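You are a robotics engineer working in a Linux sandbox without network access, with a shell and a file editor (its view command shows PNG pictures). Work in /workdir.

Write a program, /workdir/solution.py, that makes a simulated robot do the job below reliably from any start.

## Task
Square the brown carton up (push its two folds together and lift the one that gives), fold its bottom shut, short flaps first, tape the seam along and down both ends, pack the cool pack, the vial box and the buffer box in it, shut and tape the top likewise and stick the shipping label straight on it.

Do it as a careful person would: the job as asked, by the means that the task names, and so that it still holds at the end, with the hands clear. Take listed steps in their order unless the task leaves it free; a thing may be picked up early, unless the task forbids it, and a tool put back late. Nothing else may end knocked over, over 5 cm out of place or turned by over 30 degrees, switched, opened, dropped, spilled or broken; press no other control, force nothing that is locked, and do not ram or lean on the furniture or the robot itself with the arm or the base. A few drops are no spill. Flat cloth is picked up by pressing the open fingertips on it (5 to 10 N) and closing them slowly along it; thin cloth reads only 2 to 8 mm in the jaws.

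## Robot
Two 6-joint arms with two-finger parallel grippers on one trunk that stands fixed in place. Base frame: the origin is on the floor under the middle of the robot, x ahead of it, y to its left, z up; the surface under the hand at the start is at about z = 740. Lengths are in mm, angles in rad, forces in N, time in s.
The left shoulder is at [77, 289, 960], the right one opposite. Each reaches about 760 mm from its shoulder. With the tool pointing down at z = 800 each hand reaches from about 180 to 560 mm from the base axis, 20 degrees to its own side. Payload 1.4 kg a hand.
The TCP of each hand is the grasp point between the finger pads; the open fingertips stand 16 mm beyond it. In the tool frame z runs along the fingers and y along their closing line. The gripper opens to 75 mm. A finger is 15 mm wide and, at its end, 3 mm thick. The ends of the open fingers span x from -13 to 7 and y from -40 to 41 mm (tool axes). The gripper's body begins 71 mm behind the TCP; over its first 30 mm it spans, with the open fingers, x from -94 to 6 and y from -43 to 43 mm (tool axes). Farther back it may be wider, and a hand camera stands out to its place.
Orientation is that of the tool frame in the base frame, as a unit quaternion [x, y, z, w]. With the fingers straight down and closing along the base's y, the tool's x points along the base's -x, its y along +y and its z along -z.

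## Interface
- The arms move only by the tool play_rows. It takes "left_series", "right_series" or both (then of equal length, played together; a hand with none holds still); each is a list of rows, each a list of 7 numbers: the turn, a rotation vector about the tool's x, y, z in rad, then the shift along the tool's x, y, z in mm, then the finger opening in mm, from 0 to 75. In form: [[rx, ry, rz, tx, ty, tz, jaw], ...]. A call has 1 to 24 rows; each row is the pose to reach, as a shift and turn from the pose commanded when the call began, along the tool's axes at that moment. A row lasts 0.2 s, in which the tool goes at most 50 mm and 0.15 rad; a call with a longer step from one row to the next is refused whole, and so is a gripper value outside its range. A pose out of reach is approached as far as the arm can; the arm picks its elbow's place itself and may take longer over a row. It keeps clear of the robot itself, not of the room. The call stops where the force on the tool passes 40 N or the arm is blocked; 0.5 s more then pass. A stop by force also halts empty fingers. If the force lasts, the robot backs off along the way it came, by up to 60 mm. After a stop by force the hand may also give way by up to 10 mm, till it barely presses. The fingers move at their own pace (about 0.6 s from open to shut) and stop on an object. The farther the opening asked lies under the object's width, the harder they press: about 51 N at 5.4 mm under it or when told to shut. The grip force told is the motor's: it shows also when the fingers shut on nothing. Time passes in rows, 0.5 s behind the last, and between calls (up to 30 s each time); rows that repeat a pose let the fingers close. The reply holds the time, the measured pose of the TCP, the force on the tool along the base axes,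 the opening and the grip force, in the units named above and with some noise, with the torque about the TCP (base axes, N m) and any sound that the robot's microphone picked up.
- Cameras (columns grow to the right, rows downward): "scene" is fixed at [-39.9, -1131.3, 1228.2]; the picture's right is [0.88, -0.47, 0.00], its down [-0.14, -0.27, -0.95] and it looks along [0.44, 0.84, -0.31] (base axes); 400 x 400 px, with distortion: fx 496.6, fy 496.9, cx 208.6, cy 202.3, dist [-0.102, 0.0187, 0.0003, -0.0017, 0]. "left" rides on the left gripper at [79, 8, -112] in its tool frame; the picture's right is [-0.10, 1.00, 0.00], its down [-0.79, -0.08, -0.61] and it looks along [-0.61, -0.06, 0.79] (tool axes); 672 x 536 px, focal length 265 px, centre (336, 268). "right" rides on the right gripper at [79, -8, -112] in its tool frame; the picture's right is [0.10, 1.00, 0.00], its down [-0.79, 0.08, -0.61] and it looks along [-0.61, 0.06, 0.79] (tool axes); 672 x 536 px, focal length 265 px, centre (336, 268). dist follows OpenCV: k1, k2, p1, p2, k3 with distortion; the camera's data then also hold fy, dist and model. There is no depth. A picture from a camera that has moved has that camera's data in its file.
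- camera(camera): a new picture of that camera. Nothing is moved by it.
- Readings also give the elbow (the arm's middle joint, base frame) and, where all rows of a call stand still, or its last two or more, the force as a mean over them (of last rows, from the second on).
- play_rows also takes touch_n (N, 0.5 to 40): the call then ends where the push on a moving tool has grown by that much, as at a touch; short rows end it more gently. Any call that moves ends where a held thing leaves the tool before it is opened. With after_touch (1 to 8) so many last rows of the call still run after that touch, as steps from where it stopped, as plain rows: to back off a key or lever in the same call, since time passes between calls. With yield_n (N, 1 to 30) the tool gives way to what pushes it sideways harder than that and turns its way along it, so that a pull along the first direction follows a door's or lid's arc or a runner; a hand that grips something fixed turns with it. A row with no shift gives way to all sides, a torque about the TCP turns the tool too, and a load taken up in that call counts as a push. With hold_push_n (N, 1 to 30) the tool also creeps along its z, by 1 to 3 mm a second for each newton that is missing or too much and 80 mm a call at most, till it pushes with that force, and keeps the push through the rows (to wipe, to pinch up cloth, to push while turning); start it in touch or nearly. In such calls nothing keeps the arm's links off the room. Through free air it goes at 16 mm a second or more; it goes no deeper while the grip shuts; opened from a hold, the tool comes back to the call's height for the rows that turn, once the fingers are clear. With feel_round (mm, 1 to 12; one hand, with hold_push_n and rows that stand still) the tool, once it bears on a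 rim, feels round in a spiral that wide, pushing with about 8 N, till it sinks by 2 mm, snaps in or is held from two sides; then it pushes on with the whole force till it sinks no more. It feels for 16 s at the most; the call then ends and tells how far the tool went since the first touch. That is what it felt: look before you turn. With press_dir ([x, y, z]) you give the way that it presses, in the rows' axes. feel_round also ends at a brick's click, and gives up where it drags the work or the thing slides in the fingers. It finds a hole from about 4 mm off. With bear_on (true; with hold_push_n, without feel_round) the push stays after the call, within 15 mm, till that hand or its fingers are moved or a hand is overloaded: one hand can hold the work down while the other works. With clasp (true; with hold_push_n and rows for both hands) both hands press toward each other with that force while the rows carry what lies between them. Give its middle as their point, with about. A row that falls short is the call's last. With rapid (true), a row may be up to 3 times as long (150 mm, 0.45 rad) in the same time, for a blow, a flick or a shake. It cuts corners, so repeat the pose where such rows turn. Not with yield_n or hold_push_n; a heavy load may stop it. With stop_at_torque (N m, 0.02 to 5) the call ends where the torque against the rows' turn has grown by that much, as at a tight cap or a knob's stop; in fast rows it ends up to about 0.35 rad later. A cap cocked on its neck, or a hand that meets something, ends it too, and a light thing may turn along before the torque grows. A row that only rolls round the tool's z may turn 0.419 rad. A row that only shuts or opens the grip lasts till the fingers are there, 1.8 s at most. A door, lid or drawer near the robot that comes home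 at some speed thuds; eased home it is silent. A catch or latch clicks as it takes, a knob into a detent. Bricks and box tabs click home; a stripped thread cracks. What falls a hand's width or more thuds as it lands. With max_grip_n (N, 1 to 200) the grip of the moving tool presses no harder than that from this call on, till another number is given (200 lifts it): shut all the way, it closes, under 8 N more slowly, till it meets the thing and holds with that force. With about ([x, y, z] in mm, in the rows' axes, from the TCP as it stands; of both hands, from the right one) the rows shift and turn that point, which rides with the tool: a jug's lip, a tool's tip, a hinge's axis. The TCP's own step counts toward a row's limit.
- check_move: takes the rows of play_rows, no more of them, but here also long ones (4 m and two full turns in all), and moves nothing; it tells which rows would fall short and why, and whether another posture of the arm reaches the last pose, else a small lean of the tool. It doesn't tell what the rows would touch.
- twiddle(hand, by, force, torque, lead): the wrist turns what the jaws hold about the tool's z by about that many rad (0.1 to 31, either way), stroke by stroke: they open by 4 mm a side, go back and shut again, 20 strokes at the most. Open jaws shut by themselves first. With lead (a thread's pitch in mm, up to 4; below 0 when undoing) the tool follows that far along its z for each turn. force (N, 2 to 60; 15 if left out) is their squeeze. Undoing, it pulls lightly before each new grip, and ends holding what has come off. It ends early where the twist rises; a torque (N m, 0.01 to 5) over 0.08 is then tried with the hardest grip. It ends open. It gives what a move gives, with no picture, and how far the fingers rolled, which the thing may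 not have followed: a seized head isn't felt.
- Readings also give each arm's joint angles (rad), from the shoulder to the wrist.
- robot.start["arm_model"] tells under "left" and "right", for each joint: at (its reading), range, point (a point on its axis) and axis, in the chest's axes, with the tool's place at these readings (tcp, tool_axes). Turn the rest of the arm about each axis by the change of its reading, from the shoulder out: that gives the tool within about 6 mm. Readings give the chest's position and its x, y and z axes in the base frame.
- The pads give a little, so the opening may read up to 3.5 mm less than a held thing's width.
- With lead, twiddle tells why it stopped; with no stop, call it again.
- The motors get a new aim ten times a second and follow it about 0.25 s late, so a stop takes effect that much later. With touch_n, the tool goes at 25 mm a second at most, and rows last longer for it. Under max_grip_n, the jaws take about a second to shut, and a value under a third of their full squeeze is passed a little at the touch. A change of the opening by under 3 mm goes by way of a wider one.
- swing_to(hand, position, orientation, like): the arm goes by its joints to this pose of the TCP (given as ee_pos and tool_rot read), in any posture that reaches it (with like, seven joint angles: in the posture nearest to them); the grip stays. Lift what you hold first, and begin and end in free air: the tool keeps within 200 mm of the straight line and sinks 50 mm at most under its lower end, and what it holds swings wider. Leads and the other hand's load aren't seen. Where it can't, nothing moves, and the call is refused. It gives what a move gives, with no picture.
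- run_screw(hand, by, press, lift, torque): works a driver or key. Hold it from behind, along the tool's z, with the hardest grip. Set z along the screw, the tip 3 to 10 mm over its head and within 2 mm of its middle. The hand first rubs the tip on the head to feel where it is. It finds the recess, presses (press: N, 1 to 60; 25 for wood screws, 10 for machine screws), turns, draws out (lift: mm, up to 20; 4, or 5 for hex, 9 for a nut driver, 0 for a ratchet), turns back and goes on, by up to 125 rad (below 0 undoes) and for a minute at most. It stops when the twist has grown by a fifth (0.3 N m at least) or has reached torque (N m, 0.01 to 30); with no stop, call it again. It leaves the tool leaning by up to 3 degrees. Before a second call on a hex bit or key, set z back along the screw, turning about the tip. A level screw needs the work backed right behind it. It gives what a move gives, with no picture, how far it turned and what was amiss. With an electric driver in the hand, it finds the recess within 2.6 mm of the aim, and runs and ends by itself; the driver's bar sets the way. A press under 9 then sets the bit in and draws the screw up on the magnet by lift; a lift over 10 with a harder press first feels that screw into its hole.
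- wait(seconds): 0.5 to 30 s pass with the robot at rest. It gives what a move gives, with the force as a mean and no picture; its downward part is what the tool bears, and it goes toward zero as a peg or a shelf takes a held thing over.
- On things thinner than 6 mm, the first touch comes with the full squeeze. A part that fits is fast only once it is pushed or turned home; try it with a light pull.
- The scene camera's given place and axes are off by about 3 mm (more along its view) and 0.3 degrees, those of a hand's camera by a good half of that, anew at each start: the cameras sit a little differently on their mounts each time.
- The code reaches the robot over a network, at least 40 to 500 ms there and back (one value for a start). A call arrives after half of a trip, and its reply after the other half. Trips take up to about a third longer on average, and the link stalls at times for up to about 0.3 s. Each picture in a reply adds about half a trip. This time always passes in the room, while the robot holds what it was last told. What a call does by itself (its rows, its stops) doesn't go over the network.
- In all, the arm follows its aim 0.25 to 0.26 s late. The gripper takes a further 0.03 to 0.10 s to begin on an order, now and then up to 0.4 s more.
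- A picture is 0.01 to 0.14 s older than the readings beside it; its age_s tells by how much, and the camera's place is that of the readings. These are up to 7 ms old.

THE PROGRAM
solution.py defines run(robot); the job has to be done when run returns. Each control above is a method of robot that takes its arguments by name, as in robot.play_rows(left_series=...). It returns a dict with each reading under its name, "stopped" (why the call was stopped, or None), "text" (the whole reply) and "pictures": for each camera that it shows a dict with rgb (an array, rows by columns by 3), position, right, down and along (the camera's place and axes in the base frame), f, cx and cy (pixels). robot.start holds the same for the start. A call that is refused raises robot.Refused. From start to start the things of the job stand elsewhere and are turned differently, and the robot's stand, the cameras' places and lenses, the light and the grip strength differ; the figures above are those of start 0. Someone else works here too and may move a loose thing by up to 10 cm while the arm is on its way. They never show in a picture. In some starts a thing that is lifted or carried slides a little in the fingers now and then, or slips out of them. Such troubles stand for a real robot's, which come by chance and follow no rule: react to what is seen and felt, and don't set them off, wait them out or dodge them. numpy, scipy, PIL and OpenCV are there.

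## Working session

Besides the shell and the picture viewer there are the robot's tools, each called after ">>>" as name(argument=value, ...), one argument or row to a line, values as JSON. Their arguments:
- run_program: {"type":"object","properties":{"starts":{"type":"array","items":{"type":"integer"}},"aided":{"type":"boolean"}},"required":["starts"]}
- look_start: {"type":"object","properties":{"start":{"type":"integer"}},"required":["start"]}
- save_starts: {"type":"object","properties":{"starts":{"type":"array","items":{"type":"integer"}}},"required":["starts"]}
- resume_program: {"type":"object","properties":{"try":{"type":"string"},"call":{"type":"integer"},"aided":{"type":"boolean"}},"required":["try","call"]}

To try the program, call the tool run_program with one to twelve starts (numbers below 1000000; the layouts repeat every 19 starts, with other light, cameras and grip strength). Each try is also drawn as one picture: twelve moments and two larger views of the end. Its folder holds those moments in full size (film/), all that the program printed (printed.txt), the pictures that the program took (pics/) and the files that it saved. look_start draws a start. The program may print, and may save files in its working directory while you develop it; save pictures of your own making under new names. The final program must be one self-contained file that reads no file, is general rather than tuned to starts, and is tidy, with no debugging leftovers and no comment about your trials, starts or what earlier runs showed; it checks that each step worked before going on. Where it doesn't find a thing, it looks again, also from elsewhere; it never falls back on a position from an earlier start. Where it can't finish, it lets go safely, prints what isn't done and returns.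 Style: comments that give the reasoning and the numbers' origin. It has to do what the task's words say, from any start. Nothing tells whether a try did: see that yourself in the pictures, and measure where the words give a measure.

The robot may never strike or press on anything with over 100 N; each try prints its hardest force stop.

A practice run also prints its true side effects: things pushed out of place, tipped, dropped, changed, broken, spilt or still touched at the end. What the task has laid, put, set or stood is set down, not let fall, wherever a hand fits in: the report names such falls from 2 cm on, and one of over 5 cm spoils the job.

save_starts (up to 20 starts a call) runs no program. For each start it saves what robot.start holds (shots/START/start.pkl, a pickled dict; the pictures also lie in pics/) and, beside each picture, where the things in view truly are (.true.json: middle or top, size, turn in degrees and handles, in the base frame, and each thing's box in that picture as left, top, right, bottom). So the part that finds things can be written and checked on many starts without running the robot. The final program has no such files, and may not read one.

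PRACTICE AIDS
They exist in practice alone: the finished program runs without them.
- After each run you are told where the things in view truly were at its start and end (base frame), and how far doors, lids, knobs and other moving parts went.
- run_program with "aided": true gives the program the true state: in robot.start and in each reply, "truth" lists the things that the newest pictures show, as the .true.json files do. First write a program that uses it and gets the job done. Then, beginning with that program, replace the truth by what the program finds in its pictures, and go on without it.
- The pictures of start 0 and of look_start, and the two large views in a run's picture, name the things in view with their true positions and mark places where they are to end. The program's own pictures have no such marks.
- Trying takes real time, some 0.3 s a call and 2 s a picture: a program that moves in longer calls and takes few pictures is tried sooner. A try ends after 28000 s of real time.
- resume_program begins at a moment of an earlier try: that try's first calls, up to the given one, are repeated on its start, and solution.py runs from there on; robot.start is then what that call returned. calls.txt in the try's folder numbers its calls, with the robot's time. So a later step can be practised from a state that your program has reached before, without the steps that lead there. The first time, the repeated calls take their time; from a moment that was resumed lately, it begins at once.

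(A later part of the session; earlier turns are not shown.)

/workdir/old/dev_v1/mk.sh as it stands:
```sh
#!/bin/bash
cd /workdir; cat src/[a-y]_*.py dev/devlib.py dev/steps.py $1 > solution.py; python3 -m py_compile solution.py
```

>>> run_program(
  starts=[24,25,26,28,29,31,32,34,35,36],
  aided=true,
)

```text
start 24: the program ran to its end; ended at 1426 s after 730 calls; force stops 0; side effects: none; picture: runs/079_start24/film.png
truly, at the start (base frame, mm): brown carton middle [450.0, -10.0, 742.0], turned -88.0 degrees; cool pack middle [457.0, 330.0, 752.0], turned -12.0 degrees; brown carton inside top [405.0, -12.0, 818.0], turned -88.0 degrees; vial box middle [437.0, 212.0, 760.0], turned -17.0 degrees; buffer box middle [648.0, 206.0, 758.0], turned -141.0 degrees; shipping label middle [650.0, -275.0, 815.0], turned -90.0 degrees; brown carton back bottom flap middle [367.0, -163.0, 751.0], turned to 0.0 degrees (shut 90.0, open 0.0); brown carton front bottom flap middle [361.0, -14.0, 742.0], turned to 0.0 degrees (shut 90.0, open 0.0); brown carton right bottom flap middle [372.0, -198.0, 744.0], turned to -0.0 degrees (shut 90.0, open 0.0); brown carton left bottom flap middle [364.0, 22.0, 748.0], turned to 0.0 degrees (shut 90.0, open 0.0); brown carton back wall middle [455.0, -160.0, 751.0], turned to 178.0 degrees (shut 90.0, open 0.0); brown carton right wall middle [457.0, -195.0, 744.0], turned to 2.0 degrees (shut 90.0, open 0.0); brown carton left wall middle [449.0, 25.0, 748.0], turned to 2.0 degrees (shut 90.0, open 0.0); brown carton back top flap middle [544.0, -157.0, 751.0], turned to 0.0 degrees (shut 90.0, open 0.0); brown carton front top flap middle [539.0, -7.0, 742.0], turned to 0.0 degrees (shut 90.0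, open 0.0); brown carton right top flap middle [542.0, -192.0, 744.0], turned to -0.0 degrees (shut 90.0, open 0.0)
truly, at the end (base frame, mm): brown carton middle [443.0, 29.0, 792.0], turned -87.0 degrees; shipping label middle [328.0, 27.0, 845.0], turned 3.0 degrees; red tape gun middle [487.0, -401.0, 769.0], turned 10.0 degrees; brown carton left wall middle [361.0, 137.0, 792.0], turned to 90.4 degrees (shut 90.0, open 0.0); brown carton left top flap middle [363.0, 99.0, 839.0], turned to 89.8 degrees (shut 90.0, open 0.0); brown carton right wall middle [372.0, -86.0, 792.0], turned to 90.4 degrees (shut 90.0, open 0.0); brown carton right top flap middle [371.0, -48.0, 839.0], turned to 89.8 degrees (shut 90.0, open 0.0); brown carton back top flap middle [328.0, 24.0, 843.0], turned to 89.9 degrees (shut 90.0, open 0.0); brown carton front top flap middle [405.0, 27.0, 843.0], turned to 90.2 degrees (shut 90.0, open 0.0); label feeder middle [676.0, -275.0, 777.0], turned -90.0 degrees
truly, parts that move: brown carton back bottom flap turns from 90 (shut) to 0 (open) degrees: 0 at the start, -0.3 to 90.8 on the way, 90 at the end; brown carton front bottom flap turns from 90 (shut) to 0 (open) degrees: 0 at the start, 0 to 90.6 on the way, 90 at the end; brown carton right bottom flap turns from 90 (shut) to 0 (open) degrees: -0 at the start, -0 to 145.1 on the way, 89.7 at the end; brown carton left bottom flap turns from 90 (shut) to 0 (open) degrees: 0 at the start, 0 to 146.6 on the way, 89.7 at the end; brown carton back wall turns from 90 (shut) to 0 (open) degrees: 178 at the start, 45 to 178 on the way, 89.6 at the end; brown carton right wall turns from 90 (shut) to 0 (open) degrees: 2 at the start, 2 to 135 on the way, 90.4 at the end; brown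 carton left wall turns from 90 (shut) to 0 (open) degrees: 2 at the start, 2 to 135 on the way, 90.4 at the end; brown carton back top flap turns from 90 (shut) to 0 (open) degrees: 0 at the start, -1.9 to 90.3 on the way, 89.9 at the end
The carton is packed, taped and labelled.

start 25: the program ran to its end; ended at 1697 s after 894 calls; force stops 1, the hardest at 40 N; side effects: none; picture: runs/079_start25/film.png
truly, at the start (base frame, mm): brown carton middle [365.0, -142.0, 742.0], turned -105.0 degrees; cool pack middle [276.0, 215.0, 752.0], turned 59.0 degrees; brown carton inside top [321.0, -131.0, 818.0], turned -105.0 degrees; vial box middle [282.0, 71.0, 760.0], turned 60.0 degrees; buffer box middle [427.0, 134.0, 758.0], turned 61.0 degrees; shipping label middle [538.0, -436.0, 815.0], turned -101.0 degrees; brown carton left bottom flap middle [291.0, -87.0, 748.0], turned to 0.0 degrees (shut 90.0, open 0.0); brown carton back wall middle [327.0, -288.0, 751.0], turned to 178.0 degrees (shut 90.0, open 0.0); brown carton back bottom flap middle [241.0, -265.0, 751.0], turned to 0.0 degrees (shut 90.0, open 0.0); brown carton right wall middle [318.0, -322.0, 744.0], turned to 2.0 degrees (shut 90.0, open 0.0); brown carton right bottom flap middle [236.0, -300.0, 744.0], turned to -0.0 degrees (shut 90.0, open 0.0); brown carton back top flap middle [413.0, -310.0, 751.0], turned to 0.0 degrees (shut 90.0, open 0.0); brown carton front bottom flap middle [279.0, -120.0, 742.0], turned to 0.0 degrees (shut 90.0, open 0.0); brown carton left wall middle [373.0, -108.0, 748.0], turned to 2.0 degrees (shut 90.0, open 0.0); brown carton right top flap middle [400.0, -343.0, 744.0], turned to -0.0 degrees (shut 90.0, open 0.0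); brown carton front top flap middle [451.0, -165.0, 742.0], turned to 0.0 degrees (shut 90.0, open 0.0)
truly, at the end (base frame, mm): brown carton middle [441.0, 29.0, 792.0], turned -88.0 degrees; shipping label middle [337.0, -572.0, 772.0], turned -103.0 degrees; red tape gun middle [345.0, -521.0, 769.0], turned 1.0 degrees; label feeder middle [563.0, -441.0, 777.0], turned -101.0 degrees; brown carton left wall middle [361.0, 138.0, 792.0], turned to 89.1 degrees (shut 90.0, open 0.0); brown carton left top flap middle [362.0, 99.0, 839.0], turned to 89.8 degrees (shut 90.0, open 0.0); brown carton right wall middle [367.0, -86.0, 792.0], turned to 89.1 degrees (shut 90.0, open 0.0); brown carton right top flap middle [366.0, -48.0, 839.0], turned to 89.8 degrees (shut 90.0, open 0.0); brown carton back top flap middle [326.0, 24.0, 843.0], turned to 89.8 degrees (shut 90.0, open 0.0); brown carton front top flap middle [403.0, 28.0, 843.0], turned to 90.1 degrees (shut 90.0, open 0.0)
truly, parts that move: brown carton left bottom flap turns from 90 (shut) to 0 (open) degrees: 0 at the start, 0 to 149.4 on the way, 89.7 at the end; brown carton back wall turns from 90 (shut) to 0 (open) degrees: 178 at the start, 45 to 178 on the way, 90.9 at the end; brown carton back bottom flap turns from 90 (shut) to 0 (open) degrees: 0 at the start, -2.1 to 90.6 on the way, 90 at the end; brown carton right wall turns from 90 (shut) to 0 (open) degrees: 2 at the start, 2 to 135 on the way, 89.1 at the end; brown carton right bottom flap turns from 90 (shut) to 0 (open) degrees: -0 at the start, -0 to 146.9 on the way, 89.7 at the end; brown carton back top flap turns from 90 (shut) to 0 (open) degrees: 0 at the start, -2.7 to 90.3 on the way, 89.8 at the end; brown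 carton front bottom flap turns from 90 (shut) to 0 (open) degrees: 0 at the start, 0 to 90.4 on the way, 90 at the end; brown carton left wall turns from 90 (shut) to 0 (open) degrees: 2 at the start, 2 to 135 on the way, 89.1 at the end
Trouble: the tape gun cannot be taken
Trouble: the move was stopped: stopped in row 1 (right hand): the force on the tool passed its limit at 40 N (the readings are from after the stop); the commanded pose is now the measured one
Trouble: the label is not to be seen
Trouble: the label is not to be seen
Not done: sticking the label on

start 26: the program ran to its end; ended at 1450 s after 780 calls; force stops 0; side effects: none; picture: runs/079_start26/film.png
truly, at the start (base frame, mm): brown carton middle [415.0, 75.0, 742.0], turned -90.0 degrees; cool pack middle [554.0, 380.0, 752.0], turned 157.0 degrees; brown carton inside top [370.0, 75.0, 818.0], turned -90.0 degrees; vial box middle [370.0, 260.0, 760.0], turned -2.0 degrees; buffer box middle [502.0, 255.0, 758.0], turned -47.0 degrees; shipping label middle [600.0, -225.0, 815.0], turned -90.0 degrees; brown carton back bottom flap middle [326.0, -75.0, 751.0], turned to 0.0 degrees (shut 90.0, open 0.0); brown carton front bottom flap middle [326.0, 75.0, 742.0], turned to 0.0 degrees (shut 90.0, open 0.0); brown carton back wall middle [415.0, -75.0, 751.0], turned to 178.0 degrees (shut 90.0, open 0.0); brown carton left bottom flap middle [330.0, 110.0, 748.0], turned to 0.0 degrees (shut 90.0, open 0.0); brown carton left wall middle [415.0, 110.0, 748.0], turned to 2.0 degrees (shut 90.0, open 0.0); brown carton back top flap middle [504.0, -75.0, 751.0], turned to 0.0 degrees (shut 90.0, open 0.0); brown carton front top flap middle [504.0, 75.0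, 742.0], turned to 0.0 degrees (shut 90.0, open 0.0); brown carton left top flap middle [500.0, 110.0, 748.0], turned to 0.0 degrees (shut 90.0, open 0.0); red tape gun middle [439.0, -351.0, 769.0], turned 10.0 degrees; label feeder middle [626.0, -225.0, 777.0], turned -90.0 degrees
truly, at the end (base frame, mm): brown carton middle [443.0, 28.0, 792.0], turned -86.0 degrees; shipping label middle [329.0, 21.0, 845.0], turned 4.0 degrees; red tape gun middle [440.0, -351.0, 769.0], turned 10.0 degrees; brown carton left wall middle [359.0, 133.0, 792.0], turned to 89.2 degrees (shut 90.0, open 0.0); brown carton left top flap middle [362.0, 95.0, 839.0], turned to 89.8 degrees (shut 90.0, open 0.0); brown carton right wall middle [374.0, -90.0, 792.0], turned to 89.2 degrees (shut 90.0, open 0.0); rotor bucket middle [575.0, -650.0, 784.0], turned -95.0 degrees; brown carton right top flap middle [371.0, -52.0, 839.0], turned to 89.8 degrees (shut 90.0, open 0.0); label feeder middle [626.0, -225.0, 777.0], turned -90.0 degrees; brown carton front top flap middle [405.0, 25.0, 843.0], turned to 90.2 degrees (shut 90.0, open 0.0); brown carton back top flap middle [328.0, 18.0, 843.0], turned to 90.1 degrees (shut 90.0, open 0.0)
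truly, parts that move: brown carton back bottom flap turns from 90 (shut) to 0 (open) degrees: 0 at the start, -1.2 to 90.6 on the way, 90 at the end; brown carton front bottom flap turns from 90 (shut) to 0 (open) degrees: 0 at the start, 0 to 90.4 on the way, 90 at the end; brown carton back wall turns from 90 (shut) to 0 (open) degrees: 178 at the start, 45 to 178 on the way, 90.8 at the end; brown carton left bottom flap turns from 90 (shut) to 0 (open) degrees: 0 at the start, 0 to 142.6 on the way, 89.7 at the end; brown carton left wall turns from 90 (shut) to 0 (open) degrees: 2 at the start, 2 to 135 on the way, 89.2 at the end; brown carton back top flap turns from 90 (shut) to 0 (open) degrees: 0 at the start, -0.8 to 90.2 on the way, 90.1 at the end; brown carton front top flap turns from 90 (shut) to 0 (open) degrees: 0 at the start, -1.5 to 90.3 on the way, 90.2 at the end; brown carton left top flap turns from 90 (shut) to 0 (open) degrees: 0 at the start, 0 to 101.7 on the way, 89.8 at the end
The carton is packed, taped and labelled.

start 28: the program ran to its end; ended at 1047 s after 482 calls; force stops 0; side effects: none; picture: runs/079_start28/film.png
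truly, at the start (base frame, mm): brown carton middle [383.0, -23.0, 742.0], turned -117.0 degrees; cool pack middle [440.0, 337.0, 752.0], turned -68.0 degrees; brown carton inside top [343.0, -3.0, 818.0], turned -117.0 degrees; vial box middle [306.0, 315.0, 760.0], turned -119.0 degrees; buffer box middle [402.0, 186.0, 758.0], turned -163.0 degrees; shipping label middle [600.0, -295.0, 815.0], turned -101.0 degrees; brown carton back wall middle [315.0, -157.0, 751.0], turned to 178.0 degrees (shut 90.0, open 0.0); brown carton back bottom flap middle [236.0, -116.0, 751.0], turned to 0.0 degrees (shut 90.0, open 0.0); brown carton front bottom flap middle [304.0, 17.0, 742.0], turned to 0.0 degrees (shut 90.0, open 0.0); brown carton left wall middle [399.0, 8.0, 748.0], turned to 2.0 degrees (shut 90.0, open 0.0); brown carton left bottom flap middle [323.0, 47.0, 748.0], turned to 0.0 degrees (shut 90.0, open 0.0); brown carton back top flap middle [394.0, -197.0, 751.0], turned to 0.0 degrees (shut 90.0, open 0.0); brown carton front top flap middle [462.0, -64.0, 742.0], turned to 0.0 degrees (shut 90.0, open 0.0); brown carton left top flap middle [475.0, -31.0, 748.0], turned to 0.0 degrees (shut 90.0, open 0.0); leaflet middle [649.0, 68.0, 873.0], turned -99.0 degrees; red tape gun middle [383.0, -373.0, 769.0], turned 5.0 degrees
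truly, at the end (base frame, mm): brown carton middle [445.0, 12.0, 866.0], turned 94.0 degrees; cool pack middle [440.0, 337.0, 752.0], turned -68.0 degrees; brown carton inside top [369.0, 6.0, 911.0], turned 94.0 degrees; vial box middle [306.0, 315.0, 760.0], turned -119.0 degrees; buffer box middle [536.0, 391.0, 758.0], turned -89.0 degrees; shipping label middle [600.0, -295.0, 815.0], turned -101.0 degrees; red tape gun middle [338.0, -248.0, 827.0], turned 71.0 degrees; brown carton right wall middle [360.0, 118.0, 866.0], turned to 89.6 degrees (shut 90.0, open 0.0); brown carton left wall middle [377.0, -105.0, 866.0], turned to 89.6 degrees (shut 90.0, open 0.0); brown carton right bottom flap middle [363.0, 80.0, 911.0], turned to 94.0 degrees (shut 90.0, open 0.0); brown carton left bottom flap middle [375.0, -67.0, 910.0], turned to 94.7 degrees (shut 90.0, open 0.0); brown carton right top flap middle [360.0, 118.0, 782.0], turned to 0.0 degrees (shut 90.0, open 0.0); brown carton left top flap middle [377.0, -105.0, 782.0], turned to 0.5 degrees (shut 90.0, open 0.0); label feeder middle [625.0, -300.0, 777.0], turned -101.0 degrees; rotor bucket middle [525.0, -700.0, 784.0], turned -95.0 degrees; brown carton back bottom flap middle [330.0, 4.0, 917.0], turned to 90.3 degrees (shut 90.0, open 0.0)
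truly, parts that move: brown carton back wall turns from 90 (shut) to 0 (open) degrees: 178 at the start, 45 to 178 on the way, 90.4 at the end; brown carton back bottom flap turns from 90 (shut) to 0 (open) degrees: 0 at the start, -0.9 to 90.8 on the way, 90.3 at the end; brown carton front bottom flap turns from 90 (shut) to 0 (open) degrees: 0 at the start, 0 to 90.7 on the way, 90.6 at the end; brown carton left wall turns from 90 (shut) to 0 (open) degrees: 2 at the start, 2 to 135 on the way, 89.6 at the end; brown carton left bottom flap turns from 90 (shut) to 0 (open) degrees: 0 at the start, 0 to 147.3 on the way, 94.7 at the end; brown carton back top flap turns from 90 (shut) to 0 (open) degrees: 0 at the start, 0 to 3.2 on the way, 0.7 at the end; brown carton front top flap turns from 90 (shut) to 0 (open) degrees: 0 at the start, -1.3 to 0.3 on the way, -0 at the end; brown carton left top flap turns from 90 (shut) to 0 (open) degrees: 0 at the start, 0 to 0.5 on the way, 0.5 at the end
Trouble: the move was stopped: stopped in row 16 (right hand): the held thing left the tool; the commanded pose is now the measured one
Trouble: the tape gun has fallen where it cannot be picked up
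Trouble: the tape gun has fallen where it cannot be picked up
Trouble: the tape gun cannot be taken
Trouble: the tape gun has fallen where it cannot be picked up
Trouble: the tape gun has fallen where it cannot be picked up
Not done: shutting and taping its bottom; turning it over; packing the three items; shutting and taping its top; sticking the label on; putting the tape gun back

start 29: the program ran to its end; ended at 1584 s after 749 calls; force stops 1, the hardest at 40 N; side effects: none; picture: runs/079_start29/film.png
truly, at the start (base frame, mm): brown carton middle [467.0, -68.0, 742.0], turned -68.0 degrees; cool pack middle [454.0, 350.0, 752.0], turned 169.0 degrees; brown carton inside top [426.0, -85.0, 818.0], turned -68.0 degrees; vial box middle [449.0, 132.0, 760.0], turned 132.0 degrees; buffer box middle [587.0, 269.0, 758.0], turned 32.0 degrees; shipping label middle [700.0, -329.0, 815.0], turned -106.0 degrees; red tape gun middle [524.0, -495.0, 769.0], turned -1.0 degrees; brown carton right bottom flap middle [459.0, -271.0, 744.0], turned to -0.0 degrees (shut 90.0, open 0.0); brown carton back bottom flap middle [442.0, -240.0, 751.0], turned to 0.0 degrees (shut 90.0, open 0.0); rotor bucket middle [625.0, -750.0, 784.0], turned -95.0 degrees; brown carton back wall middle [524.0, -207.0, 751.0], turned to 178.0 degrees (shut 90.0, open 0.0)
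truly, at the end (base frame, mm): brown carton middle [441.0, 22.0, 792.0], turned -87.0 degrees; shipping label middle [328.0, 23.0, 845.0], turned 3.0 degrees; red tape gun middle [524.0, -497.0, 769.0], turned -1.0 degrees; brown carton left wall middle [359.0, 130.0, 792.0], turned to 89.8 degrees (shut 90.0, open 0.0); brown carton left top flap middle [361.0, 92.0, 839.0], turned to 89.8 degrees (shut 90.0, open 0.0); brown carton right wall middle [369.0, -94.0, 792.0], turned to 89.8 degrees (shut 90.0, open 0.0); brown carton right top flap middle [367.0, -56.0, 839.0], turned to 89.8 degrees (shut 90.0, open 0.0); brown carton back top flap middle [325.0, 16.0, 843.0], turned to 89.9 degrees (shut 90.0, open 0.0); brown carton front top flap middle [403.0, 20.0, 843.0], turned to 90.1 degrees (shut 90.0, open 0.0)
truly, parts that move: brown carton right bottom flap turns from 90 (shut) to 0 (open) degrees: -0 at the start, -0 to 144.6 on the way, 89.7 at the end; brown carton back bottom flap turns from 90 (shut) to 0 (open) degrees: 0 at the start, -0.5 to 90.8 on the way, 90 at the end; brown carton back wall turns from 90 (shut) to 0 (open) degrees: 178 at the start, 45 to 178 on the way, 90.2 at the end; brown carton front bottom flap turns from 90 (shut) to 0 (open) degrees: 0 at the start, 0 to 90.7 on the way, 90 at the end; brown carton left bottom flap turns from 90 (shut) to 0 (open) degrees: 0 at the start, 0 to 144.8 on the way, 89.7 at the end; brown carton back top flap turns from 90 (shut) to 0 (open) degrees: 0 at the start, -1.7 to 90.3 on the way, 89.9 at the end; brown carton left wall turns from 90 (shut) to 0 (open) degrees: 2 at the start, 2 to 135 on the way, 89.8 at the end; brown carton front top flap turns from 90 (shut) to 0 (open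) degrees: 0 at the start, -4.2 to 90.3 on the way, 90.1 at the end
Trouble: the move was stopped: stopped in row 3 (right hand): the force on the tool passed its limit at 40 N (the readings are from after the stop); the commanded pose is now the measured one
The carton is packed, taped and labelled.

start 31: the program ran to its end; ended at 878 s after 488 calls; force stops 0; side effects: none; picture: runs/079_start31/film.png
truly, at the start (base frame, mm): brown carton middle [355.0, -95.0, 742.0], turned -86.0 degrees; cool pack middle [411.0, 135.0, 752.0], turned -164.0 degrees; brown carton inside top [310.0, -98.0, 818.0], turned -86.0 degrees; vial box middle [534.0, 123.0, 760.0], turned 83.0 degrees; buffer box middle [374.0, 248.0, 758.0], turned -18.0 degrees; shipping label middle [635.0, -395.0, 815.0], turned -101.0 degrees; brown carton front bottom flap middle [266.0, -101.0, 742.0], turned to 0.0 degrees (shut 90.0, open 0.0); brown carton left bottom flap middle [268.0, -66.0, 748.0], turned to 0.0 degrees (shut 90.0, open 0.0); brown carton left wall middle [353.0, -60.0, 748.0], turned to 2.0 degrees (shut 90.0, open 0.0); brown carton back bottom flap middle [276.0, -251.0, 751.0], turned to 0.0 degrees (shut 90.0, open 0.0); brown carton back wall middle [365.0, -245.0, 751.0], turned to 178.0 degrees (shut 90.0, open 0.0); brown carton right bottom flap middle [282.0, -286.0, 744.0], turned to -0.0 degrees (shut 90.0, open 0.0); brown carton right wall middle [367.0, -280.0, 744.0], turned to 2.0 degrees (shut 90.0, open 0.0); brown carton front top flap middle [444.0, -90.0, 742.0], turned to 0.0 degrees (shut 90.0, open 0.0); brown carton left top flap middle [437.0, -55.0, 748.0], turned to 0.0 degrees (shut 90.0, open 0.0); brown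 carton back top flap middle [453.0, -239.0, 751.0], turned to 0.0 degrees (shut 90.0, open 0.0)
truly, at the end (base frame, mm): brown carton middle [298.0, 17.0, 866.0], turned -85.0 degrees; cool pack middle [495.0, 285.0, 752.0], turned 135.0 degrees; buffer box middle [308.0, 245.0, 758.0], turned -89.0 degrees; shipping label middle [635.0, -395.0, 815.0], turned -101.0 degrees; red tape gun middle [457.0, -545.0, 769.0], turned 7.0 degrees; brown carton left wall middle [366.0, 131.0, 866.0], turned to 87.4 degrees (shut 90.0, open 0.0); brown carton left bottom flap middle [367.0, 93.0, 914.0], turned to 89.0 degrees (shut 90.0, open 0.0); brown carton right wall middle [384.0, -92.0, 866.0], turned to 87.4 degrees (shut 90.0, open 0.0); brown carton left top flap middle [366.0, 131.0, 782.0], turned to 0.0 degrees (shut 90.0, open 0.0); brown carton right bottom flap middle [382.0, -54.0, 914.0], turned to 89.1 degrees (shut 90.0, open 0.0); brown carton front bottom flap middle [328.0, 19.0, 940.0], turned to 52.3 degrees (shut 90.0, open 0.0); brown carton right top flap middle [384.0, -91.0, 782.0], turned to 1.2 degrees (shut 90.0, open 0.0); label feeder middle [661.0, -400.0, 777.0], turned -101.0 degrees; brown carton back bottom flap middle [421.0, 20.0, 940.0], turned to 53.3 degrees (shut 90.0, open 0.0); brown carton back wall middle [452.0, 22.0, 866.0], turned to 92.6 degrees (shut 90.0, open 0.0)
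truly, parts that move: brown carton front bottom flap turns from 90 (shut) to 0 (open) degrees: 0 at the start, 0 to 89 on the way, 52.3 at the end; brown carton left bottom flap turns from 90 (shut) to 0 (open) degrees: 0 at the start, 0 to 144.4 on the way, 89 at the end; brown carton left wall turns from 90 (shut) to 0 (open) degrees: 2 at the start, 2 to 135 on the way, 87.4 at the end; brown carton back bottom flap turns from 90 (shut) to 0 (open) degrees: 0 at the start, -0.5 to 90.3 on the way, 53.3 at the end; brown carton back wall turns from 90 (shut) to 0 (open) degrees: 178 at the start, 45 to 178 on the way, 92.6 at the end; brown carton right bottom flap turns from 90 (shut) to 0 (open) degrees: -0 at the start, -0 to 144.3 on the way, 89.1 at the end; brown carton right wall turns from 90 (shut) to 0 (open) degrees: 2 at the start, 2 to 135 on the way, 87.4 at the end; brown carton front top flap turns from 90 (shut) to 0 (open) degrees: 0 at the start, -1.8 to 0.9 on the way, -0.6 at the end
Trouble: the move was stopped: stopped in row 21 (right hand): the held thing left the tool; the commanded pose is now the measured one
Trouble: a hand does not get to its place
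Trouble: the move was stopped: stopped in row 2 (right hand): the held thing left the tool; the commanded pose is now the measured one
Not done: shutting and taping its bottom; turning it over; packing the three items; shutting and taping its top; sticking the label on

start 32: the program ran to its end; ended at 1501 s after 727 calls; force stops 0; side effects: none; picture: runs/079_start32/film.png
truly, at the start (base frame, mm): brown carton middle [487.0, -41.0, 742.0], turned -93.0 degrees; cool pack middle [504.0, 305.0, 752.0], turned -142.0 degrees; brown carton inside top [442.0, -39.0, 818.0], turned -93.0 degrees; vial box middle [403.0, 155.0, 760.0], turned -135.0 degrees; buffer box middle [676.0, -153.0, 758.0], turned 75.0 degrees; shipping label middle [697.0, -350.0, 815.0], turned -123.0 degrees; brown carton back bottom flap middle [391.0, -187.0, 751.0], turned to 0.0 degrees (shut 90.0, open 0.0); brown carton right bottom flap middle [394.0, -222.0, 744.0], turned to -0.0 degrees (shut 90.0, open 0.0); brown carton back wall middle [480.0, -191.0, 751.0], turned to 178.0 degrees (shut 90.0, open 0.0); brown carton right wall middle [479.0, -226.0, 744.0], turned to 2.0 degrees (shut 90.0, open 0.0); brown carton left bottom flap middle [404.0, -2.0, 748.0], turned to 0.0 degrees (shut 90.0, open 0.0); brown carton front bottom flap middle [398.0, -37.0, 742.0], turned to 0.0 degrees (shut 90.0, open 0.0); brown carton back top flap middle [569.0, -195.0, 751.0], turned to 0.0 degrees (shut 90.0, open 0.0); brown carton left wall middle [488.0, -6.0, 748.0], turned to 2.0 degrees (shut 90.0, open 0.0); red tape gun middle [486.0, -410.0, 769.0], turned 8.0 degrees; brown carton front top flap middle [576.0, -45.0, 742.0], turned to 0.0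 degrees (shut 90.0, open 0.0)
truly, at the end (base frame, mm): brown carton middle [443.0, 25.0, 792.0], turned -87.0 degrees; shipping label middle [325.0, 23.0, 845.0], turned 3.0 degrees; red tape gun middle [484.0, -410.0, 769.0], turned 8.0 degrees; brown carton left wall middle [361.0, 132.0, 792.0], turned to 88.9 degrees (shut 90.0, open 0.0); brown carton left top flap middle [364.0, 94.0, 839.0], turned to 89.8 degrees (shut 90.0, open 0.0); brown carton right wall middle [372.0, -91.0, 792.0], turned to 88.9 degrees (shut 90.0, open 0.0); brown carton right top flap middle [369.0, -53.0, 839.0], turned to 89.8 degrees (shut 90.0, open 0.0); brown carton back top flap middle [328.0, 17.0, 843.0], turned to 90.1 degrees (shut 90.0, open 0.0); brown carton front top flap middle [405.0, 23.0, 843.0], turned to 90.1 degrees (shut 90.0, open 0.0)
truly, parts that move: brown carton back bottom flap turns from 90 (shut) to 0 (open) degrees: 0 at the start, -0.9 to 90.4 on the way, 90 at the end; brown carton right bottom flap turns from 90 (shut) to 0 (open) degrees: -0 at the start, -0 to 144.7 on the way, 89.7 at the end; brown carton back wall turns from 90 (shut) to 0 (open) degrees: 178 at the start, 45 to 178 on the way, 91.1 at the end; brown carton right wall turns from 90 (shut) to 0 (open) degrees: 2 at the start, 2 to 135 on the way, 88.9 at the end; brown carton left bottom flap turns from 90 (shut) to 0 (open) degrees: 0 at the start, 0 to 146 on the way, 89.7 at the end; brown carton front bottom flap turns from 90 (shut) to 0 (open) degrees: 0 at the start, 0 to 90.5 on the way, 90 at the end; brown carton back top flap turns from 90 (shut) to 0 (open) degrees: 0 at the start, -1.9 to 90.4 on the way, 90.1 at the end; brown carton left wall turns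 from 90 (shut) to 0 (open) degrees: 2 at the start, 2 to 135 on the way, 88.9 at the end
The carton is packed, taped and labelled.

start 34: the program ran to its end; ended at 1471 s after 760 calls; force stops 0; side effects: none; picture: runs/079_start34/film.png
truly, at the start (base frame, mm): brown carton middle [372.0, -136.0, 742.0], turned -69.0 degrees; cool pack middle [387.0, 201.0, 752.0], turned -125.0 degrees; brown carton inside top [330.0, -152.0, 818.0], turned -69.0 degrees; vial box middle [321.0, 57.0, 760.0], turned -23.0 degrees; buffer box middle [508.0, 124.0, 758.0], turned 127.0 degrees; shipping label middle [568.0, -421.0, 815.0], turned -88.0 degrees; brown carton left bottom flap middle [280.0, -133.0, 748.0], turned to 0.0 degrees (shut 90.0, open 0.0); brown carton front bottom flap middle [289.0, -167.0, 742.0], turned to 0.0 degrees (shut 90.0, open 0.0); brown carton left wall middle [359.0, -103.0, 748.0], turned to 2.0 degrees (shut 90.0, open 0.0); brown carton back bottom flap middle [342.0, -308.0, 751.0], turned to 0.0 degrees (shut 90.0, open 0.0); brown carton back wall middle [425.0, -276.0, 751.0], turned to 178.0 degrees (shut 90.0, open 0.0); brown carton left top flap middle [439.0, -73.0, 748.0], turned to 0.0 degrees (shut 90.0, open 0.0); brown carton right bottom flap middle [359.0, -339.0, 744.0], turned to -0.0 degrees (shut 90.0, open 0.0); brown carton front top flap middle [455.0, -104.0, 742.0], turned to 0.0 degrees (shut 90.0, open 0.0); brown carton right wall middle [438.0, -309.0, 744.0], turned to 2.0 degrees (shut 90.0, open 0.0); brown carton back top flap middle [508.0, -244.0, 751.0], turned to 0.0 degrees (shut 90.0, open 0.0)
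truly, at the end (base frame, mm): brown carton middle [442.0, 25.0, 792.0], turned -88.0 degrees; shipping label middle [330.0, 25.0, 845.0], turned 2.0 degrees; red tape gun middle [408.0, -589.0, 769.0], turned 14.0 degrees; label feeder middle [594.0, -420.0, 777.0], turned -88.0 degrees; brown carton left wall middle [361.0, 134.0, 792.0], turned to 89.6 degrees (shut 90.0, open 0.0); brown carton left top flap middle [362.0, 96.0, 839.0], turned to 89.9 degrees (shut 90.0, open 0.0); brown carton right wall middle [369.0, -90.0, 792.0], turned to 89.6 degrees (shut 90.0, open 0.0); brown carton right top flap middle [368.0, -52.0, 839.0], turned to 89.9 degrees (shut 90.0, open 0.0); brown carton back top flap middle [326.0, 20.0, 843.0], turned to 90.2 degrees (shut 90.0, open 0.0); brown carton front top flap middle [404.0, 24.0, 843.0], turned to 90.2 degrees (shut 90.0, open 0.0)
truly, parts that move: brown carton left bottom flap turns from 90 (shut) to 0 (open) degrees: 0 at the start, 0 to 146 on the way, 89.7 at the end; brown carton front bottom flap turns from 90 (shut) to 0 (open) degrees: 0 at the start, 0 to 90.6 on the way, 90 at the end; brown carton left wall turns from 90 (shut) to 0 (open) degrees: 2 at the start, 2 to 135 on the way, 89.6 at the end; brown carton back bottom flap turns from 90 (shut) to 0 (open) degrees: 0 at the start, -0.9 to 90.7 on the way, 90 at the end; brown carton back wall turns from 90 (shut) to 0 (open) degrees: 178 at the start, 45 to 178 on the way, 90.4 at the end; brown carton left top flap turns from 90 (shut) to 0 (open) degrees: 0 at the start, 0 to 101.6 on the way, 89.9 at the end; brown carton right bottom flap turns from 90 (shut) to 0 (open) degrees: -0 at the start, -0 to 146 on the way, 89.7 at the end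; brown carton front top flap turns from 90 (shut) to 0 (open) degrees: 0 at the start, -2.7 to 90.3 on the way, 90.2 at the end
The carton is packed, taped and labelled.

start 35: the program ran to its end; ended at 1580 s after 759 calls; force stops 0; side effects: none; picture: runs/079_start35/film.png
truly, at the start (base frame, mm): brown carton middle [427.0, -33.0, 742.0], turned -91.0 degrees; cool pack middle [492.0, 188.0, 752.0], turned -75.0 degrees; brown carton inside top [383.0, -31.0, 818.0], turned -91.0 degrees; vial box middle [369.0, 183.0, 760.0], turned 97.0 degrees; buffer box middle [597.0, 214.0, 758.0], turned -46.0 degrees; shipping label middle [680.0, -328.0, 815.0], turned -94.0 degrees; brown carton back bottom flap middle [335.0, -180.0, 751.0], turned to 0.0 degrees (shut 90.0, open 0.0); brown carton right bottom flap middle [338.0, -216.0, 744.0], turned to -0.0 degrees (shut 90.0, open 0.0); brown carton back wall middle [424.0, -182.0, 751.0], turned to 178.0 degrees (shut 90.0, open 0.0); brown carton right wall middle [423.0, -218.0, 744.0], turned to 2.0 degrees (shut 90.0, open 0.0); brown carton back top flap middle [513.0, -184.0, 751.0], turned to 0.0 degrees (shut 90.0, open 0.0); brown carton front bottom flap middle [339.0, -30.0, 742.0], turned to 0.0 degrees (shut 90.0, open 0.0); brown carton right top flap middle [508.0, -219.0, 744.0], turned to -0.0 degrees (shut 90.0, open 0.0); brown carton left bottom flap middle [343.0, 5.0, 748.0], turned to 0.0 degrees (shut 90.0, open 0.0); brown carton left wall middle [428.0, 3.0, 748.0], turned to 2.0 degrees (shut 90.0, open 0.0); brown carton front top flap middle [516.0, -35.0, 742.0], turned to 0.0 degrees (shut 90.0, open 0.0)
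truly, at the end (base frame, mm): brown carton middle [440.0, 22.0, 792.0], turned -88.0 degrees; shipping label middle [326.0, 18.0, 845.0], turned 2.0 degrees; red tape gun middle [478.0, -414.0, 769.0], turned 15.0 degrees; brown carton left wall middle [358.0, 129.0, 792.0], turned to 89.0 degrees (shut 90.0, open 0.0); brown carton left top flap middle [360.0, 91.0, 839.0], turned to 89.8 degrees (shut 90.0, open 0.0); brown carton right wall middle [367.0, -94.0, 792.0], turned to 89.0 degrees (shut 90.0, open 0.0); brown carton right top flap middle [365.0, -56.0, 839.0], turned to 89.8 degrees (shut 90.0, open 0.0); brown carton back top flap middle [324.0, 15.0, 843.0], turned to 89.8 degrees (shut 90.0, open 0.0); brown carton front top flap middle [401.0, 20.0, 843.0], turned to 90.2 degrees (shut 90.0, open 0.0)
truly, parts that move: brown carton back bottom flap turns from 90 (shut) to 0 (open) degrees: 0 at the start, -1.5 to 90.4 on the way, 90 at the end; brown carton right bottom flap turns from 90 (shut) to 0 (open) degrees: -0 at the start, -0 to 142.9 on the way, 89.7 at the end; brown carton back wall turns from 90 (shut) to 0 (open) degrees: 178 at the start, 45 to 178 on the way, 91 at the end; brown carton right wall turns from 90 (shut) to 0 (open) degrees: 2 at the start, 2 to 135 on the way, 89 at the end; brown carton back top flap turns from 90 (shut) to 0 (open) degrees: 0 at the start, -1.9 to 90.3 on the way, 89.8 at the end; brown carton front bottom flap turns from 90 (shut) to 0 (open) degrees: 0 at the start, 0 to 90.4 on the way, 90 at the end; brown carton right top flap turns from 90 (shut) to 0 (open) degrees: -0 at the start, -0 to 101.1 on the way, 89.8 at the end; brown carton left bottom flap turns from 90 (shut) to 0 (open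) degrees: 0 at the start, 0 to 147.4 on the way, 89.7 at the end
The carton is packed, taped and labelled.

start 36: the program ran to its end; ended at 1498 s after 787 calls; force stops 0; side effects: none; picture: runs/079_start36/film.png
truly, at the start (base frame, mm): brown carton middle [393.0, -149.0, 742.0], turned -77.0 degrees; cool pack middle [232.0, 78.0, 752.0], turned 159.0 degrees; brown carton inside top [350.0, -159.0, 818.0], turned -77.0 degrees; vial box middle [474.0, 169.0, 760.0], turned 21.0 degrees; buffer box middle [362.0, 43.0, 758.0], turned -100.0 degrees; shipping label middle [538.0, -459.0, 815.0], turned -87.0 degrees; brown carton back bottom flap middle [340.0, -315.0, 751.0], turned to 0.0 degrees (shut 90.0, open 0.0); brown carton front bottom flap middle [307.0, -169.0, 742.0], turned to 0.0 degrees (shut 90.0, open 0.0); brown carton left bottom flap middle [302.0, -134.0, 748.0], turned to 0.0 degrees (shut 90.0, open 0.0); brown carton back wall middle [427.0, -295.0, 751.0], turned to 178.0 degrees (shut 90.0, open 0.0); brown carton left wall middle [385.0, -115.0, 748.0], turned to 2.0 degrees (shut 90.0, open 0.0); brown carton left top flap middle [468.0, -95.0, 748.0], turned to 0.0 degrees (shut 90.0, open 0.0); brown carton back top flap middle [514.0, -275.0, 751.0], turned to 0.0 degrees (shut 90.0, open 0.0); brown carton front top flap middle [480.0, -129.0, 742.0], turned to 0.0 degrees (shut 90.0, open 0.0); label feeder middle [564.0, -458.0, 777.0], turned -87.0 degrees; leaflet middle [659.0, -51.0, 873.0], turned -94.0 degrees
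truly, at the end (base frame, mm): brown carton middle [442.0, 26.0, 792.0], turned -87.0 degrees; shipping label middle [329.0, 24.0, 845.0], turned 3.0 degrees; red tape gun middle [335.0, -589.0, 769.0], turned 8.0 degrees; label feeder middle [564.0, -458.0, 777.0], turned -87.0 degrees; brown carton left wall middle [360.0, 134.0, 792.0], turned to 89.6 degrees (shut 90.0, open 0.0); brown carton left top flap middle [362.0, 96.0, 839.0], turned to 89.9 degrees (shut 90.0, open 0.0); brown carton right wall middle [370.0, -89.0, 792.0], turned to 89.6 degrees (shut 90.0, open 0.0); brown carton right top flap middle [368.0, -51.0, 839.0], turned to 89.9 degrees (shut 90.0, open 0.0); brown carton back top flap middle [326.0, 20.0, 843.0], turned to 89.9 degrees (shut 90.0, open 0.0); brown carton front top flap middle [403.0, 24.0, 843.0], turned to 90.2 degrees (shut 90.0, open 0.0)
truly, parts that move: brown carton back bottom flap turns from 90 (shut) to 0 (open) degrees: 0 at the start, -1 to 90.6 on the way, 90 at the end; brown carton front bottom flap turns from 90 (shut) to 0 (open) degrees: 0 at the start, 0 to 90.5 on the way, 90 at the end; brown carton left bottom flap turns from 90 (shut) to 0 (open) degrees: 0 at the start, 0 to 142.4 on the way, 89.7 at the end; brown carton back wall turns from 90 (shut) to 0 (open) degrees: 178 at the start, 45 to 178 on the way, 90.4 at the end; brown carton left wall turns from 90 (shut) to 0 (open) degrees: 2 at the start, 2 to 135 on the way, 89.6 at the end; brown carton left top flap turns from 90 (shut) to 0 (open) degrees: 0 at the start, 0 to 101.8 on the way, 89.9 at the end; brown carton back top flap turns from 90 (shut) to 0 (open) degrees: 0 at the start, -2.6 to 90.3 on the way, 89.9 at the end; brown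 carton front top flap turns from 90 (shut) to 0 (open) degrees: 0 at the start, -2.2 to 90.4 on the way, 90.2 at the end
Trouble: the vial box is not where it was
The carton is packed, taped and labelled.
```

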